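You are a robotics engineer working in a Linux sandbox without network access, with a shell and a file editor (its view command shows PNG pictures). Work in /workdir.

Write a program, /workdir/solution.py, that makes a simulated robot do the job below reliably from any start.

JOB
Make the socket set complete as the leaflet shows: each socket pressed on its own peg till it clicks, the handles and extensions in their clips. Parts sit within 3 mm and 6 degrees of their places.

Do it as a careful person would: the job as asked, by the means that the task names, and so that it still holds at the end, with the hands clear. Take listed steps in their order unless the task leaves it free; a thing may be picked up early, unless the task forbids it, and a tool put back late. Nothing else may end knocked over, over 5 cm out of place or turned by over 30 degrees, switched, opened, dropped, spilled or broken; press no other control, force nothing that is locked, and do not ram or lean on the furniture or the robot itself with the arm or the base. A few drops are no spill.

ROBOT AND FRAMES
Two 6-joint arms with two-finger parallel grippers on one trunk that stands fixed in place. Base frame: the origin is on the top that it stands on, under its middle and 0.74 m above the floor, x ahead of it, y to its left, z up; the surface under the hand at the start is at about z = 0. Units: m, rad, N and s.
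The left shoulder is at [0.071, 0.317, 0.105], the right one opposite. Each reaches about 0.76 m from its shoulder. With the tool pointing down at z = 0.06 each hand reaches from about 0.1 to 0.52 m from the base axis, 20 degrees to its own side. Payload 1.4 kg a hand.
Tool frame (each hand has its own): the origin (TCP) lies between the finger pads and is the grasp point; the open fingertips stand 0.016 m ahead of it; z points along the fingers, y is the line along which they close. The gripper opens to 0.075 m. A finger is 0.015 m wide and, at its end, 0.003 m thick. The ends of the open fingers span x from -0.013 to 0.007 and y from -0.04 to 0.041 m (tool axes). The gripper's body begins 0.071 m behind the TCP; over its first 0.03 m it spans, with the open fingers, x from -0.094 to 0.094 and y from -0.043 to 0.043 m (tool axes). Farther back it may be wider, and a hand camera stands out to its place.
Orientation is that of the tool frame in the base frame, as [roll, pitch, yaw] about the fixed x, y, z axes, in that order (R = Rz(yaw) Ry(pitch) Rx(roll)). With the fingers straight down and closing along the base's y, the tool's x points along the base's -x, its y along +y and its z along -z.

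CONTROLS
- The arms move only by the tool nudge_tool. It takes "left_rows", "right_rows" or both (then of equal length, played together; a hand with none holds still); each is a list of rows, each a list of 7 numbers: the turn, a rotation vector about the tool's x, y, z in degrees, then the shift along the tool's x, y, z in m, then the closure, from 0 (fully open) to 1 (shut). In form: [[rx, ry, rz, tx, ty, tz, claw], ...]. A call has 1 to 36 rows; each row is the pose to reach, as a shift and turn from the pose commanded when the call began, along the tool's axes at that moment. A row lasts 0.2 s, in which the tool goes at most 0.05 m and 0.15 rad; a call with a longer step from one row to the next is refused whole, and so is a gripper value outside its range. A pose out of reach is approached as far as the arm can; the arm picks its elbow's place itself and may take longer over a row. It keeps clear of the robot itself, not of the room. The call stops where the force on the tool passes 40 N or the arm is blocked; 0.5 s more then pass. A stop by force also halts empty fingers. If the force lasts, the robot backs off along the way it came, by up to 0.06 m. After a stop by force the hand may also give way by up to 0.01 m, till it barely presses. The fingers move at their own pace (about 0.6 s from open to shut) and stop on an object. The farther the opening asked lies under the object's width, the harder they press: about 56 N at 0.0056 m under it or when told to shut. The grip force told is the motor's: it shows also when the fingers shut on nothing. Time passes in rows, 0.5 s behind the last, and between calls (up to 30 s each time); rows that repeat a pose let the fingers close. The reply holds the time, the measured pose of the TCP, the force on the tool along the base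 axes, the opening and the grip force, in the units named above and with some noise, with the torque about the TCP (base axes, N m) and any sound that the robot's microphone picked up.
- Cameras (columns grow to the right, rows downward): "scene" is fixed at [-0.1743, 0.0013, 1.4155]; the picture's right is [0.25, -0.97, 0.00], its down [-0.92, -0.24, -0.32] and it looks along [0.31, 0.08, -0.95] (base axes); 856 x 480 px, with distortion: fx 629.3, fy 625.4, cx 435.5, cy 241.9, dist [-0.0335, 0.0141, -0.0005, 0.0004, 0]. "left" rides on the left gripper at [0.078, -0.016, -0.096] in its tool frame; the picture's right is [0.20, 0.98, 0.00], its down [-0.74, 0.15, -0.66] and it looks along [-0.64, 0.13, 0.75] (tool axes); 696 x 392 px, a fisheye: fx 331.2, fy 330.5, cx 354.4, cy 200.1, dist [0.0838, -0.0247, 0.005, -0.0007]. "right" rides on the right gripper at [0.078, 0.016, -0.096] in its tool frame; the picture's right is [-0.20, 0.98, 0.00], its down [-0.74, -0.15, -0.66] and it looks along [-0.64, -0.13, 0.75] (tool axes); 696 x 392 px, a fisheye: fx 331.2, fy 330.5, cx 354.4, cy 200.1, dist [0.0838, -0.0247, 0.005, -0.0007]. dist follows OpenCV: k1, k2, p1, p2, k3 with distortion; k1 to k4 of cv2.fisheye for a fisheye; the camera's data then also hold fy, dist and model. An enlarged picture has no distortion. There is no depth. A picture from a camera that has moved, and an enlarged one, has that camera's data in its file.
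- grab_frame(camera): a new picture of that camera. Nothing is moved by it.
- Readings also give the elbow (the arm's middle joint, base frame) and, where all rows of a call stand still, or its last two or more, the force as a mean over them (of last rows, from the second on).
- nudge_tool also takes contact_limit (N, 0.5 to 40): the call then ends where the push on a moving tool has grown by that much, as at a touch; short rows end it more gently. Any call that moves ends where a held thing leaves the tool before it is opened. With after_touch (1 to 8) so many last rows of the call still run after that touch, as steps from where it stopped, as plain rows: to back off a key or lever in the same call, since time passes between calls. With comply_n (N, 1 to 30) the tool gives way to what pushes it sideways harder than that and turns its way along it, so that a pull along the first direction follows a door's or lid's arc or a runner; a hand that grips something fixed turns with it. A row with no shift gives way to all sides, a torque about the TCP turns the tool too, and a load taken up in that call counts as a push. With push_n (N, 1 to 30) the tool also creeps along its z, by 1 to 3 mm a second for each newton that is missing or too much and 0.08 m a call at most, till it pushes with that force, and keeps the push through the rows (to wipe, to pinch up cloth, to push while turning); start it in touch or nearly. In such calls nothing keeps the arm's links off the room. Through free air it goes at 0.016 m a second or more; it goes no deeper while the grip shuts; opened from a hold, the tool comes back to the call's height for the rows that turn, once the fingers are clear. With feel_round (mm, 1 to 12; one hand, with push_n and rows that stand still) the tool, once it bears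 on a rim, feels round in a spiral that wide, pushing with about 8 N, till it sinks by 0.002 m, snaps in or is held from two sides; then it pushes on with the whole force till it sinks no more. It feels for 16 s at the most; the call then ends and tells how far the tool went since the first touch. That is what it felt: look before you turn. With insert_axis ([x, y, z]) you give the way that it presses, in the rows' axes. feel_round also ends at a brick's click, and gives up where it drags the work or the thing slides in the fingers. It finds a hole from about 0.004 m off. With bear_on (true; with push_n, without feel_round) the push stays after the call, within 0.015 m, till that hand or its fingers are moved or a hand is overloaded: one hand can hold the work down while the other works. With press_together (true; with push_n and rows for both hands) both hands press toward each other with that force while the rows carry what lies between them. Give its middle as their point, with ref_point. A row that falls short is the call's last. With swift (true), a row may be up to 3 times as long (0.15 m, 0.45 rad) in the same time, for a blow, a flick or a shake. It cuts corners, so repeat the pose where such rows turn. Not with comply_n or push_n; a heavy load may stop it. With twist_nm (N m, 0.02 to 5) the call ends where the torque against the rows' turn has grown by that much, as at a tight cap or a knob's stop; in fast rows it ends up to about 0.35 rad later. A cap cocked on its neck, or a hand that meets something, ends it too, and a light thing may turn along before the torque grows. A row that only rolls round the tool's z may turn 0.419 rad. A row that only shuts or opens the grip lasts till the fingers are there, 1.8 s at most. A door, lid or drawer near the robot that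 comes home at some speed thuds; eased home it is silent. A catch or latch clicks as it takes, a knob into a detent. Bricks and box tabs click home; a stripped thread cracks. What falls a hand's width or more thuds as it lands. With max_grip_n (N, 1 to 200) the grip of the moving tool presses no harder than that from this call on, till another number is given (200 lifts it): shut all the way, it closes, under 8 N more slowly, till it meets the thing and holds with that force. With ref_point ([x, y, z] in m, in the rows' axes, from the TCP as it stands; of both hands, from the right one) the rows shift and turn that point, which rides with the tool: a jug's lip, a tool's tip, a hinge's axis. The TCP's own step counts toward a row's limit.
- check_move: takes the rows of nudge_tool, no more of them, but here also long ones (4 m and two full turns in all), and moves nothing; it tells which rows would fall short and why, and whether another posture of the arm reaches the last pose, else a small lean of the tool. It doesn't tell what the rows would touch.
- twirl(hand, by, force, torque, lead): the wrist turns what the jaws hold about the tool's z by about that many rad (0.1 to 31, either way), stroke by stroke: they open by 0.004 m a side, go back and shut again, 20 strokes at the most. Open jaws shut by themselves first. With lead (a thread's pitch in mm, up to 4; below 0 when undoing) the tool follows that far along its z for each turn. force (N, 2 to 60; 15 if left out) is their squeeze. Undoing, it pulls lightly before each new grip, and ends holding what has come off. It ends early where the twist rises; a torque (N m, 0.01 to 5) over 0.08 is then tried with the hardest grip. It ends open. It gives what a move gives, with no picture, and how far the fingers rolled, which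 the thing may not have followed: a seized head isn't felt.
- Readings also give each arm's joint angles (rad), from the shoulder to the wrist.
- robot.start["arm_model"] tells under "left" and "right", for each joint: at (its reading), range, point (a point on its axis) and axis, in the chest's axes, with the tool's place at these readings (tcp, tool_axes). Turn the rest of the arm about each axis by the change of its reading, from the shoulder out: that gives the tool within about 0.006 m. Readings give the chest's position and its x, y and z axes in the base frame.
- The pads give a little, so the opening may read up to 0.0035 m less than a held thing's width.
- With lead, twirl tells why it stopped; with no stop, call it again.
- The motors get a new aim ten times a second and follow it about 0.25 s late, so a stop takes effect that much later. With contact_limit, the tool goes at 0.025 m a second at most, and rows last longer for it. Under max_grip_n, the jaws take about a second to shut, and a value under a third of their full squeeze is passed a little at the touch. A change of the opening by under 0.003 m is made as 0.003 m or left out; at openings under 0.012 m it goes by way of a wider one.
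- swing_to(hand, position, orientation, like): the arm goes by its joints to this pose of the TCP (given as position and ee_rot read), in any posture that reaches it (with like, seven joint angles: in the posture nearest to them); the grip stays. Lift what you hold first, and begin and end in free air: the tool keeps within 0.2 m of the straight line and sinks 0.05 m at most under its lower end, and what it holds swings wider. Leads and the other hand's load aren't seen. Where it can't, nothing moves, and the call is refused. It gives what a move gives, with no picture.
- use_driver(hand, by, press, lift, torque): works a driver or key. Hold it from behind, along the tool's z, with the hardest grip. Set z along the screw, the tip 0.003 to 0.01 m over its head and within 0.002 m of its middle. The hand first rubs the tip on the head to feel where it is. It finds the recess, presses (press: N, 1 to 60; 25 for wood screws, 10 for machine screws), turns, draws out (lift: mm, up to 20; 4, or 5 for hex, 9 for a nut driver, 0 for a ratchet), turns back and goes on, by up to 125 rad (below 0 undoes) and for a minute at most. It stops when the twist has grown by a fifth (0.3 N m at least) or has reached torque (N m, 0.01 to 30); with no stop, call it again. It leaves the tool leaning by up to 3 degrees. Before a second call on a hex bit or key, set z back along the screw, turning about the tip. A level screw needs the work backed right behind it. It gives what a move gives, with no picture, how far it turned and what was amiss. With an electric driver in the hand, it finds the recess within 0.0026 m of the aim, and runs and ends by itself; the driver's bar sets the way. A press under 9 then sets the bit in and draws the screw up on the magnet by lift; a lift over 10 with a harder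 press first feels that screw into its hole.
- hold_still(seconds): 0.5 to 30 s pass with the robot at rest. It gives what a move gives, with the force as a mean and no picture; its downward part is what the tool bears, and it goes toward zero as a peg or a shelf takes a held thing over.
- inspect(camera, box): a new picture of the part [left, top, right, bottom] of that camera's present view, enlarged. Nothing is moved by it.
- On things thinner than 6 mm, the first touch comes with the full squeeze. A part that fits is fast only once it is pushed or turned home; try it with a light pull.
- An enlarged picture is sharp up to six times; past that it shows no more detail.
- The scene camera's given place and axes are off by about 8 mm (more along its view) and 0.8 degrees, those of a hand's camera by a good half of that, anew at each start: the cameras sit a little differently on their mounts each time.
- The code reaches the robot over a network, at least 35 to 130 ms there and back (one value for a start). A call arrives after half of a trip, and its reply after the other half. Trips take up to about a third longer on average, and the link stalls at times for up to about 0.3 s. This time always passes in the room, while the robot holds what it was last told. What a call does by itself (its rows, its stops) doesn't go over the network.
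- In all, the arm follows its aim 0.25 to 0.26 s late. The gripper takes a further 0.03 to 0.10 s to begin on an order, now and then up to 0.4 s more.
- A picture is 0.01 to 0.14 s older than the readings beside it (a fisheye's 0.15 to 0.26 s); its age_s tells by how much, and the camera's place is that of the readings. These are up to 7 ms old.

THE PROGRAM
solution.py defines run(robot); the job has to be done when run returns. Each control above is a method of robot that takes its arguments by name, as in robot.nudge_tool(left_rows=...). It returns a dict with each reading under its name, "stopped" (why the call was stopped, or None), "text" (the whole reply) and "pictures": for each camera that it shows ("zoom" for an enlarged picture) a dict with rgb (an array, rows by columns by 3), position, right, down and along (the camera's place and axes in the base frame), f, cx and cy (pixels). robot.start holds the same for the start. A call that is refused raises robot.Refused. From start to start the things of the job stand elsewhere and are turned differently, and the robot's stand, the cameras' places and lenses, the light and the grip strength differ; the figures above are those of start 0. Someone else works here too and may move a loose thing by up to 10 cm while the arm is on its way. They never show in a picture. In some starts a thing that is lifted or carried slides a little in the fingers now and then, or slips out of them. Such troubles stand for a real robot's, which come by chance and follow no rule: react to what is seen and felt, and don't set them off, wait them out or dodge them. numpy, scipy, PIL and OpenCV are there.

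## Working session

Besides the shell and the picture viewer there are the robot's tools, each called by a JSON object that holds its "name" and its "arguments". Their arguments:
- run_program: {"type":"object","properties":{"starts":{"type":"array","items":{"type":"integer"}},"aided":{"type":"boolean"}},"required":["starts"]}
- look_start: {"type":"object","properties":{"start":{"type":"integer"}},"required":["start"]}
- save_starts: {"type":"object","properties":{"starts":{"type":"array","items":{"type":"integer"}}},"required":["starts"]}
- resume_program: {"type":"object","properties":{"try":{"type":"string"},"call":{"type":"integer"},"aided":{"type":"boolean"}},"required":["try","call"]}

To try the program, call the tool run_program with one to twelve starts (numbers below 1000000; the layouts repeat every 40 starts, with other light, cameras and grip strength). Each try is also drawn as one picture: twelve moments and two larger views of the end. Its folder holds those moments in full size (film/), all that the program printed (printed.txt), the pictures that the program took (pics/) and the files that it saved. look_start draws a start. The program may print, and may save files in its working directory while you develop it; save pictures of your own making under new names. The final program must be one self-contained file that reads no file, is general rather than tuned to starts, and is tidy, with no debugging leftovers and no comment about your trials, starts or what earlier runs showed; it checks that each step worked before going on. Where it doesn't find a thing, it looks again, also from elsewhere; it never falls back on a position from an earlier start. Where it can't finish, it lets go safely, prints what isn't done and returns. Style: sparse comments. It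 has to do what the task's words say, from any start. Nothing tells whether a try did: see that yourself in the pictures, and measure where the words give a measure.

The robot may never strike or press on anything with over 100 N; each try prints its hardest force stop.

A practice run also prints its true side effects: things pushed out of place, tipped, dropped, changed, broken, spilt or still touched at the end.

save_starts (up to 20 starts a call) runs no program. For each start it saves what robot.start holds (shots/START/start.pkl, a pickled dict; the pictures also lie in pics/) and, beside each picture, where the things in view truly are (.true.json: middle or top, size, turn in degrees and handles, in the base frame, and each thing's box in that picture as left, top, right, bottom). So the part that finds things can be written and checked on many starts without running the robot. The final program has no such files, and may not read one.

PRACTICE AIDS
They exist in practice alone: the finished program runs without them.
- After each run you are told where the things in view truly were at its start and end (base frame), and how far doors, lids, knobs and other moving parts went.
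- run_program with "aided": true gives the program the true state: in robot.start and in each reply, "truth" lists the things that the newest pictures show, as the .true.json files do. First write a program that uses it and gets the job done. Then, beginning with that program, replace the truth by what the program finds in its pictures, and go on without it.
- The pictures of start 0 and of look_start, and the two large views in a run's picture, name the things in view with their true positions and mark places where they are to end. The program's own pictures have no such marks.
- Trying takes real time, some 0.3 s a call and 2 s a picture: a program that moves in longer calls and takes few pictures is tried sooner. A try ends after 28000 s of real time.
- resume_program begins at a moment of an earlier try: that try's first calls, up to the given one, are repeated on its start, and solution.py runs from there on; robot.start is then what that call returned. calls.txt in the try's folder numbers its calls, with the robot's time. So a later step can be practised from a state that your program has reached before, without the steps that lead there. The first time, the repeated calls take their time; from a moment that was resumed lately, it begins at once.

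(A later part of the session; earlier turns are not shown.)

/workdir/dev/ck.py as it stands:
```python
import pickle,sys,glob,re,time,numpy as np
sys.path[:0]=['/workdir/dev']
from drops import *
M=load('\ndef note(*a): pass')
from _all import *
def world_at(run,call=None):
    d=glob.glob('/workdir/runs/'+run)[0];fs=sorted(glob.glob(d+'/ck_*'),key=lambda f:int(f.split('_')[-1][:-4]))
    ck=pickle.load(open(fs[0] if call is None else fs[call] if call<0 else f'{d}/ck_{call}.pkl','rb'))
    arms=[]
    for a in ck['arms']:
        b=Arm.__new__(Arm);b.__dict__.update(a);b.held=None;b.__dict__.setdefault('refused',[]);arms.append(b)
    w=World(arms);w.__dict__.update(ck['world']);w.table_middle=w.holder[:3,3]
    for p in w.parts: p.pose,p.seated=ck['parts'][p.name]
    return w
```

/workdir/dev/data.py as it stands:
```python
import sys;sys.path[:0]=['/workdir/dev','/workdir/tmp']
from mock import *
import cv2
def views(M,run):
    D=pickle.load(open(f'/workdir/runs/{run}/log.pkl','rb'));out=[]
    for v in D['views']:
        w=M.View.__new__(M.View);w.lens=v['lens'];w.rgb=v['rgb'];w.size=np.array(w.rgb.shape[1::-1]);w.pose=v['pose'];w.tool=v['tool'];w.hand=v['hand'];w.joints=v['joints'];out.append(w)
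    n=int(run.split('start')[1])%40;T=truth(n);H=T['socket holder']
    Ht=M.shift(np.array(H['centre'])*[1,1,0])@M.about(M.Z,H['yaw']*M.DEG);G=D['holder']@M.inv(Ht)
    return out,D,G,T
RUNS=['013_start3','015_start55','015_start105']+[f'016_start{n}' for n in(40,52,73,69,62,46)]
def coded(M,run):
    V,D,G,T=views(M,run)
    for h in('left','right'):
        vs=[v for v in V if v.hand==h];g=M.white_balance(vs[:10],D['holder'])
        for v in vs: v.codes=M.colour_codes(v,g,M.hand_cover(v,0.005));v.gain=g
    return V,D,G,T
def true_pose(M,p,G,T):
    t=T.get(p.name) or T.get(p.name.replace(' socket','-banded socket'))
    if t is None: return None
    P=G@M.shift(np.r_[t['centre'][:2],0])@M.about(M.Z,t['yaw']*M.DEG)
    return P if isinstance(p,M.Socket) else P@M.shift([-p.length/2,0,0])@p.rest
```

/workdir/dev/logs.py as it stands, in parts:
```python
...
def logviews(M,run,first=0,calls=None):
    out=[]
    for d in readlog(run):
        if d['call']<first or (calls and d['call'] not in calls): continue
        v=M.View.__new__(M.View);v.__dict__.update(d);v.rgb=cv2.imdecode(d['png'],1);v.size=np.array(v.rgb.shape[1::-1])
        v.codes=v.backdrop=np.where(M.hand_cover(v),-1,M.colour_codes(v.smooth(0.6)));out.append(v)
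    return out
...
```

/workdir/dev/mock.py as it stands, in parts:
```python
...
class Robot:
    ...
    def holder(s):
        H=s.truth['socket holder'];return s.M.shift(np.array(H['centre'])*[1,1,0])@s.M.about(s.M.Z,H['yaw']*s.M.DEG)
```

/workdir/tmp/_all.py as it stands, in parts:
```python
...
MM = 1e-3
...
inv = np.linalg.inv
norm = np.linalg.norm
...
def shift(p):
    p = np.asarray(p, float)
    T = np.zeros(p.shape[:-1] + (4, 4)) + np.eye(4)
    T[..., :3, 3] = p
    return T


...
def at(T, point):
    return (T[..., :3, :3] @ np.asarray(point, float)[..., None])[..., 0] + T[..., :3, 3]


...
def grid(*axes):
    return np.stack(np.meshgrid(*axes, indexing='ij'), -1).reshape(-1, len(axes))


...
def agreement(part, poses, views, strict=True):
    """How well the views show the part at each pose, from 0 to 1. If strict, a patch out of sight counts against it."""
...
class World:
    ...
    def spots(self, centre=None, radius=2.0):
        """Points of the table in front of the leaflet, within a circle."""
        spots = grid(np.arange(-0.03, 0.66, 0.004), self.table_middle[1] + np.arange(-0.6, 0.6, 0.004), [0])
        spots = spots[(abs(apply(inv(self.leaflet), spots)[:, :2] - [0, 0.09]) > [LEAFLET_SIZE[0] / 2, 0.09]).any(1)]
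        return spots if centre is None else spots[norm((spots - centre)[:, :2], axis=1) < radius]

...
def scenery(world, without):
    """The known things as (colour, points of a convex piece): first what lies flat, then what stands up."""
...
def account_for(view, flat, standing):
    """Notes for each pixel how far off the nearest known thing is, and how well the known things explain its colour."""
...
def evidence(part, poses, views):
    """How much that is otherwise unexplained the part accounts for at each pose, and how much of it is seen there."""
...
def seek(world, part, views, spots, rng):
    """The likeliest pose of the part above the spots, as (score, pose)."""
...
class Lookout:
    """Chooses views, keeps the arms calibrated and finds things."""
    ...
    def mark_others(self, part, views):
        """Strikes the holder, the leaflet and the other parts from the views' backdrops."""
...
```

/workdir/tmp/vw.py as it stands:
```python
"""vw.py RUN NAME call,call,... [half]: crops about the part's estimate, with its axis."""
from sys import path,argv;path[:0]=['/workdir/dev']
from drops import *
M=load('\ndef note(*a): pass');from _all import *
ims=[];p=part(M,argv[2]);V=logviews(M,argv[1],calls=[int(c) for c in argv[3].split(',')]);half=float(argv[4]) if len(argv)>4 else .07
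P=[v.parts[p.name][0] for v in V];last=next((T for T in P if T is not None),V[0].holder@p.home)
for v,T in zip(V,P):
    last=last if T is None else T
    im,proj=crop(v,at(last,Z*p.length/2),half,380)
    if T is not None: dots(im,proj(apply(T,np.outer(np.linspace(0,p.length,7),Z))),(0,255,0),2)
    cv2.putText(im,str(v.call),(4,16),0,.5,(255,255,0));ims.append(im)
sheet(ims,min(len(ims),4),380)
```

View /workdir/tmp/a.png

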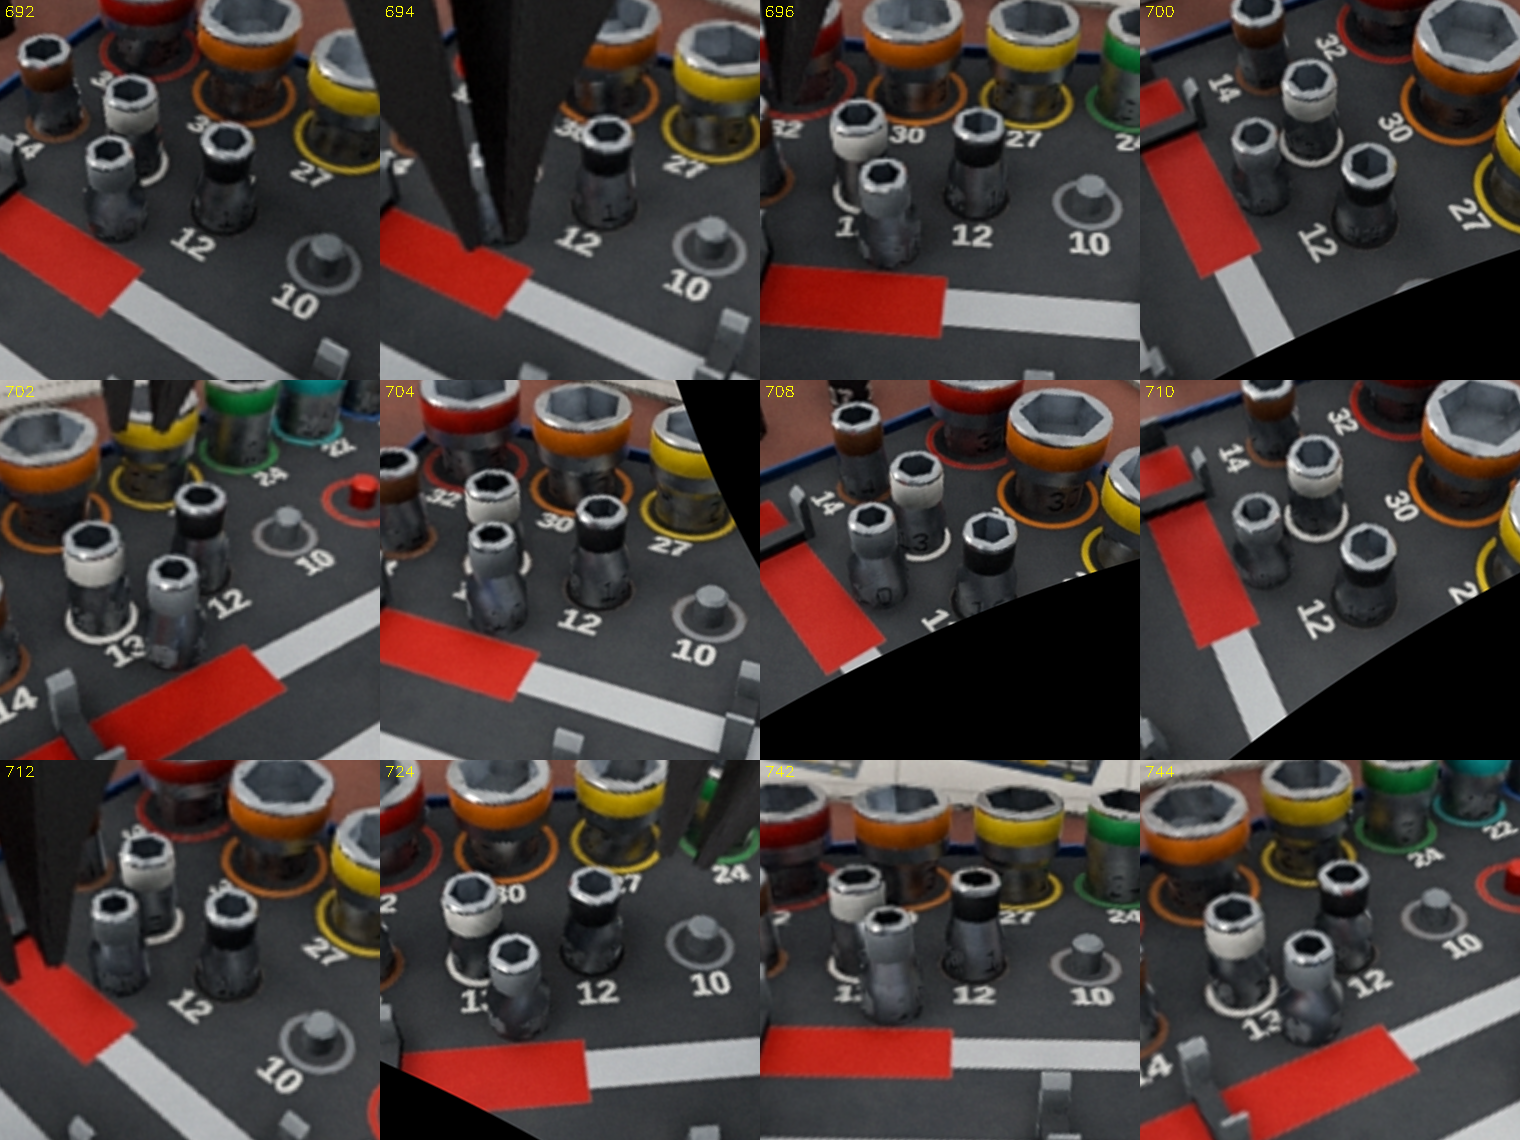

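```bash
cd /workdir && cat dev/logs.py; cat > tmp/g4.py <<'E'
import sys;sys.path[:0]=['/workdir/dev']
from ck import *
rng=np.random.default_rng(0)
w=world_at('063_start471',0);V=logviews(M,'063_start471',calls=range(691,709));w.holder=V[0].holder
for p in w.parts: p.pose,p.seated=V[0].parts[p.name]
p=w.parts[11];things=scenery(w,p)
for v in V: account_for(v,*things)
P=w.holder@shift(grid(np.arange(-110,-80,1.5),np.arange(-25,0,1.5),[12])*MM)
t,s=evidence(p,P,V);k=t.argmax();print('evidence',t[k]/(s[k]+p.length*p.radius),at(inv(w.holder),P[k,:3,3])/MM,t[k],s[k])
L=Lookout.__new__(Lookout);L.world=w;L.mark_others(p,V)
a=agreement(p,P,V);k=a.argmax();print('agreement',a[k],at(inv(w.holder),P[k,:3,3])/MM)
for v in V: v.backdrop=v.codes
a=agreement(p,P,V);k=a.argmax();print('agreement, no backdrop',a[k],at(inv(w.holder),P[k,:3,3])/MM)
P=w.holder@shift(grid(np.arange(-175,175,3),np.arange(-100,100,3),[12])*MM)
t,s=evidence(p,P,V);sc=t/(s+p.length*p.radius)
for _ in range(4):
    k=t.argmax();print('  ev',sc[k].round(3),(t[k]*1e6).round(),at(inv(w.holder),P[k,:3,3])/MM);t[norm(P[:,:3,3]-P[k,:3,3],axis=1)<.015]=-9
sc,pose=seek(w,p,V,w.spots(V[0].holder[:3,3],.2),rng);t,s=evidence(p,pose[None],V);print('seek',sc,t*1e6,at(inv(w.holder),pose[:3,3])/MM)
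# displaced check
w=world_at('063_start466',0);V=logviews(M,'063_start466',calls=range(350,366));w.holder=V[0].holder
for p in w.parts: p.pose,p.seated=V[0].parts[p.name]
L.world=w
for o in w.parts:
    if o.pose is not None and not o.seated:
        L.mark_others(o,V);th=scenery(w,o)
        for v in V: account_for(v,*th)
        t,s=evidence(o,o.pose[None],V)
        print(o.name,agreement(o,o.pose[None],V,False).round(2),(t/(s+1e-9)).round(2),(s/o.length/o.radius).round(1))
E
time python tmp/g4.py
```

```text
import sys;sys.path[:0]=['/workdir/dev']
from data import *
def readlog(run):
    f=open(f'/workdir/runs/{run}/log.pkl','rb')
    while True:
        try: yield from pickle.load(f)
        except (EOFError,pickle.UnpicklingError): return
def logviews(M,run,first=0,calls=None):
    out=[]
    for d in readlog(run):
        if d['call']<first or (calls and d['call'] not in calls): continue
        v=M.View.__new__(M.View);v.__dict__.update(d);v.rgb=cv2.imdecode(d['png'],1);v.size=np.array(v.rgb.shape[1::-1])
        v.codes=v.backdrop=np.where(M.hand_cover(v),-1,M.colour_codes(v.smooth(0.6)));out.append(v)
    return out
def part(M,name): return next(p for p in M.make_parts() if p.name==name)
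def sheet(ims,cols,w,h=None):
    h=h or w;o=[]
    for im in ims:
        s=min(w/im.shape[1],h/im.shape[0]);im=cv2.resize(im,None,fx=s,fy=s,interpolation=cv2.INTER_AREA if s<1 else cv2.INTER_CUBIC)[:h,:w];o.append(np.pad(im,((0,h-im.shape[0]),(0,w-im.shape[1]),(0,0))))
    o+=[o[0]*0]*(-len(o)%cols);cv2.imwrite('/workdir/tmp/a.png',np.vstack([np.hstack(o[i:i+cols]) for i in range(0,len(o),cols)])[...,::-1])
def dots(im,px,col,r=1):
    for p in px: cv2.circle(im,(int(p[0]*16),int(p[1]*16)),int(r*16),col,-1,cv2.LINE_AA,4)
def offline(M,run,ck):
    st=pickle.load(open(f'/workdir/runs/{run}/ck_{ck}.pkl','rb'));job=M.Job(Robot(M,int(run.split('start')[1])%40))
    for a,d in zip(job.arms,st['arms']):
        l=a.lens;a.__dict__.update(d);a.lens=l;a.held=None
    job.world.__dict__.update(st['world'])
    for p in job.world.parts: p.pose,p.seated=st['parts'][p.name][:2]
    return jobTraceback (most recent call last):
  File "/workdir/tmp/g4.py", line 4, in <module>
    w=world_at('063_start471',0);V=logviews(M,'063_start471',calls=range(691,709));w.holder=V[0].holder
  File "/workdir/dev/ck.py", line 8, in world_at
    ck=pickle.load(open(fs[0] if call is None else fs[call] if call<0 else f'{d}/ck_{call}.pkl','rb'))
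                   ~~~~^^^^^^^^^^^^^^^^^^^^^^^^^^^^^^^^^^^^^^^^^^^^^^^^^^^^^^^^^^^^^^^^^^^^^^^^^^^^^^
FileNotFoundError: [Errno 2] No such file or directory: '/workdir/runs/063_start471/ck_0.pkl'

real	0m0.554s
user	0m0.699s
sys	0m0.048s
```

```bash
cd /workdir && sed -i "s/world_at('063_start471',0)/world_at('063_start471')/;s/world_at('063_start466',0)/world_at('063_start466')/" tmp/g4.py; time python tmp/g4.py
```

```text
evidence 0.051596426737511476 [-93.5 -14.5  12. ] 0.00021190123235375312 0.0036888974297729295
agreement 0.5608603106785116 [-95. -16.  12.]
agreement, no backdrop 0.12741879682673338 [-96.5 -17.5  12. ]
  ev 0.127 501.0 [-133.  -85.   12.]
  ev 0.051 208.0 [-94. -16.  12.]
  ev 0.046 164.0 [-124. -100.   12.]
  ev 0.042 125.0 [-43. -82.  12.]
seek 0.19337701904973928 [935.09802664] [-124.17275052  -93.63954464   35.31603217]
pink socket [0.09] [0.18] [0.1]
brown socket [0.71] [0.39] [5.5]
white socket [0.02] [0.] [0.]
black socket [0.73] [0.5] [4.5]
grey socket [0.02] [0.] [0.]
deep red socket [0.04] [-0.23] [8.9]
deep yellow socket [0.53] [0.6] [0.9]
deep green socket [0.65] [0.44] [5.5]
deep blue socket [0.66] [0.53] [5.7]
short extension [0.02] [0.] [0.]
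ratchet handle [0.19] [0.47] [0.1]
spinner handle [0.57] [0.65] [1.3]
long extension [0.02] [0.] [0.]
real	0m19.788s
user	0m18.563s
sys	0m1.392s
```

```bash
cd /workdir && awk '$1>=850 && $1<=1300' runs/063_start466/notes.txt | grep -v "holder\|  in \|VS" | cut -c1-150; python tmp/vw.py 063_start466 "grey socket" 867,900,931,964,1024,1063,1093,1126,1158,1192,1223,1256 0.05
```

```text
858   seek grey socket [49.2, 49.2, 40.5, 40.8, 35.6, 35.6, 34.8] [144.4, 71.6, 12.2] [0.1, 1.0, -0.3]
865   seek grey socket [48.2, 48.2, 40.7, 32.5, 37.0, 34.5, 35.3] [144.5, 71.7, 11.8] [0.1, 1.0, -0.2]
865 LEG grey socket left 8.07 rest
867 spot grey socket 0.7 1.22 [-0.2, -0.5, -0.0]
870   width left 7.26 [0.4, 0.1, -0.3] [0.0, 124.0, 0.0]
890   seek grey socket [33.5, 35.6, 33.5, 39.6, 30.0, 35.3, 24.2] [172.9, 71.7, 21.6] [0.3, 0.1, 0.9]
898   seek grey socket [35.1, 38.2, 35.1, 36.7, 20.2, 39.5, 40.0] [172.0, 70.1, 21.5] [0.3, 0.0, 0.9]
898   identify grey socket 3.26
898 LEG grey socket left 8.26 rest
900 spot grey socket 0.12 1.79 [-1.3, -0.3, -0.0]
903   width left 1.1 [0.8, 0.2, 0.0] [-0.0, 50.0, 0.0]
923   seek grey socket [48.1, 48.1, 41.4, 41.8, 38.0, 31.5, 37.5] [289.8, 166.6, 13.4] [0.8, 0.5, -0.3]
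929   seek grey socket [49.9, 49.9, 42.9, 43.0, 38.9, 34.3, 29.9] [287.2, 166.6, 15.3] [0.7, 0.6, -0.4]
929 LEG grey socket left 9.01 rest
931 spot grey socket 0.62 1.81 [-4.0, 1.6, 0.0]
934   width left 0.4 [-0.2, -0.4, 2.1] [0.0, -90.0, 0.0]
956   seek grey socket [45.3, 45.3, 42.5, 40.3, 38.7, 42.7, 38.8] [176.9, 64.6, 15.0] [0.9, 0.2, -0.4]
962   seek grey socket [46.5, 44.8, 46.5, 42.7, 46.3, 37.5, 42.0] [179.2, 65.7, 13.8] [0.9, 0.3, -0.4]
962 LEG grey socket left 7.03 rest
964 spot grey socket 0.68 1.29 [4.4, -2.0, 0.0]
968   width left -15.54 [0.6, 12.8, -5.7] [-0.0, -124.0, -0.0]
969 TROUBLE missed the grey socket
988   seek grey socket [45.1, 45.1, 42.1, 43.2, 38.9, 41.7, 34.7] [187.4, -16.2, 13.3] [0.9, -0.1, -0.3]
994   seek grey socket [47.7, 47.7, 41.8, 41.5, 44.0, 41.6, 37.2] [185.0, -13.1, 13.2] [0.9, -0.2, -0.3]
994 LEG deep red socket right 9.99 rest
996 spot deep red socket 0.05 [8.0, 2.5, 0.0]
996 TROUBLE the deep red socket is no longer where it was
1014   seek deep red socket [31.6, 31.6, 14.0, 0.5, -6.5, -1.6, -2.8] [294.9, 60.7, 15.1] [0.2, 1.0, -0.0]
1022   seek deep red socket [35.1, 35.1, 11.4, -5.2, -9.2, 4.0, -3.5] [294.5, 60.0, 15.6] [0.2, 1.0, -0.0]
1022 LEG grey socket right -14.88 rest
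1027 spot grey socket 0.58 1.7 [3.6, -6.4, 0.0]
1030   width right -0.2 [-8.2, -0.7, -1.9] [-0.0, 65.0, 0.0]
1053   seek grey socket [47.6, 47.6, 41.5, 41.0, 38.6, 41.7, 39.3] [226.1, -580.6, 16.1] [0.8, -0.2, -0.5]
1061   seek grey socket [48.5, 48.5, 42.6, 41.3, 43.3, 42.8, 44.4] [227.1, -580.0, 15.5] [0.9, -0.2, -0.5]
1061 LEG grey socket right 7.35 rest
1063 spot grey socket 0.65 1.28 [0.8, 5.3, -0.0]
1066   width right -0.2 [0.4, 0.2, 0.5] [0.0, -90.0, 0.0]
1067     TEXT nudge_tool stopped in row 3 (right hand): the held thing left the tool; the commanded pose is now the measured one
1067 TROUBLE the grey socket slipped out of the right hand
1085   seek grey socket [49.3, 49.3, 42.7, 40.8, 45.3, 43.4, 36.1] [223.7, -592.7, 12.6] [0.8, -0.5, -0.3]
1091   seek grey socket [51.4, 51.4, 44.7, 41.1, 51.4, 31.3, 35.8] [220.4, -591.6, 13.1] [0.9, -0.2, -0.3]
1091 LEG grey socket right 8.64 rest
1093 spot grey socket 0.52 1.81 [4.3, -0.2, 0.0]
1097   width right 1.4 [-0.9, 0.9, 0.8] [0.0, -90.0, 0.0]
1118   seek grey socket [42.7, 42.7, 37.8, 40.2, 40.6, 37.2, 38.6] [295.1, -552.5, 13.7] [-0.6, -0.7, -0.3]
1124   seek grey socket [43.4, 43.4, 42.7, 43.3, 38.8, 42.8, 40.7] [299.4, -550.3, 13.7] [0.9, 0.3, -0.3]
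1124 LEG grey socket right 7.33 rest
1126 spot grey socket 0.62 1.37 [0.8, -2.5, 0.0]
1129   width right 7.86 [2.2, 4.1, 2.3] [-0.0, -124.0, -0.0]
1150   seek grey socket [34.9, 41.0, 34.5, 34.9, 34.1, 25.0, 25.7] [267.3, -538.2, 20.9] [0.2, -0.1, 1.0]
1156   seek grey socket [39.1, 37.1, 39.1, 31.7, 30.7, 38.8, 30.1] [267.6, -538.2, 20.9] [0.2, -0.2, 1.0]
1156   identify grey socket 3.3
1156 LEG grey socket right 7.76 rest
1158 spot grey socket 0.84 1.05 [0.4, 2.4, 0.0]
1161   width right 1.4 [0.6, 0.9, -0.1] [0.0, -44.0, 0.0]
1182   seek grey socket [51.3, 51.3, 44.2, 46.4, 39.0, 32.9, 37.5] [211.3, -585.1, 15.0] [0.5, -0.8, -0.4]
1190   seek grey socket [49.9, 49.9, 44.3, 34.7, 47.9, 39.4, 35.9] [212.3, -586.8, 13.8] [0.3, -0.9, -0.3]
1190 LEG grey socket right 7.01 rest
1192 spot grey socket 0.54 1.81 [-1.6, -3.4, 0.0]
1195   width right 1.8 [-0.8, -0.3, 1.0] [0.0, -90.0, 0.0]
1215   seek grey socket [45.1, 45.1, 43.0, 41.7, 37.2, 36.0, 32.7] [214.8, -568.5, 15.5] [0.9, -0.1, -0.5]
1221   seek grey socket [45.4, 45.4, 44.0, 43.4, 44.5, 35.5, 42.1] [212.7, -570.5, 12.3] [-0.8, -0.5, -0.3]
1221 LEG grey socket right 8.6 rest
1223 spot grey socket 0.52 1.71 [-1.2, -1.9, -0.0]
1227   width right 7.56 [-1.0, -2.2, 1.2] [-0.0, -124.0, -0.0]
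1234 CHECKPOINT grey socket 1234
1248   seek grey socket [38.7, 39.6, 38.7, 29.8, 29.6, 36.5, 37.1] [250.4, -551.7, 21.7] [0.2, -0.3, 0.9]
1254   seek grey socket [38.2, 39.0, 38.2, 23.7, 35.8, 41.7, 38.3] [251.4, -552.6, 21.4] [0.2, -0.2, 1.0]
1254   identify grey socket 3.41
1254 LEG deep red socket left 3.9 rest
1258 spot deep red socket 0.46 1.85 [-2.7, 1.8, -0.0]
1261   width left -1.47 [0.1, 0.5, -0.6] [0.0, -90.0, 0.0]
1282   seek deep red socket [64.8, 64.8, 29.0, 16.7, 26.0, 26.9, 23.7] [307.5, 153.0, 15.2] [-0.9, -0.5, 0.0]
1290   seek deep red socket [68.8, 68.8, 33.6, 16.6, 26.1, 21.2, 22.3] [307.3, 153.2, 15.1] [-0.9, -0.4, 0.0]
1290 LEG deep red socket left 9.23 rest
1292 spot deep red socket 0.78 1.9 [-1.6, -0.6, 0.0]
1295   width left -1.53 [-0.5, -1.9, -0.5] [-0.0, -130.0, -0.0]
```

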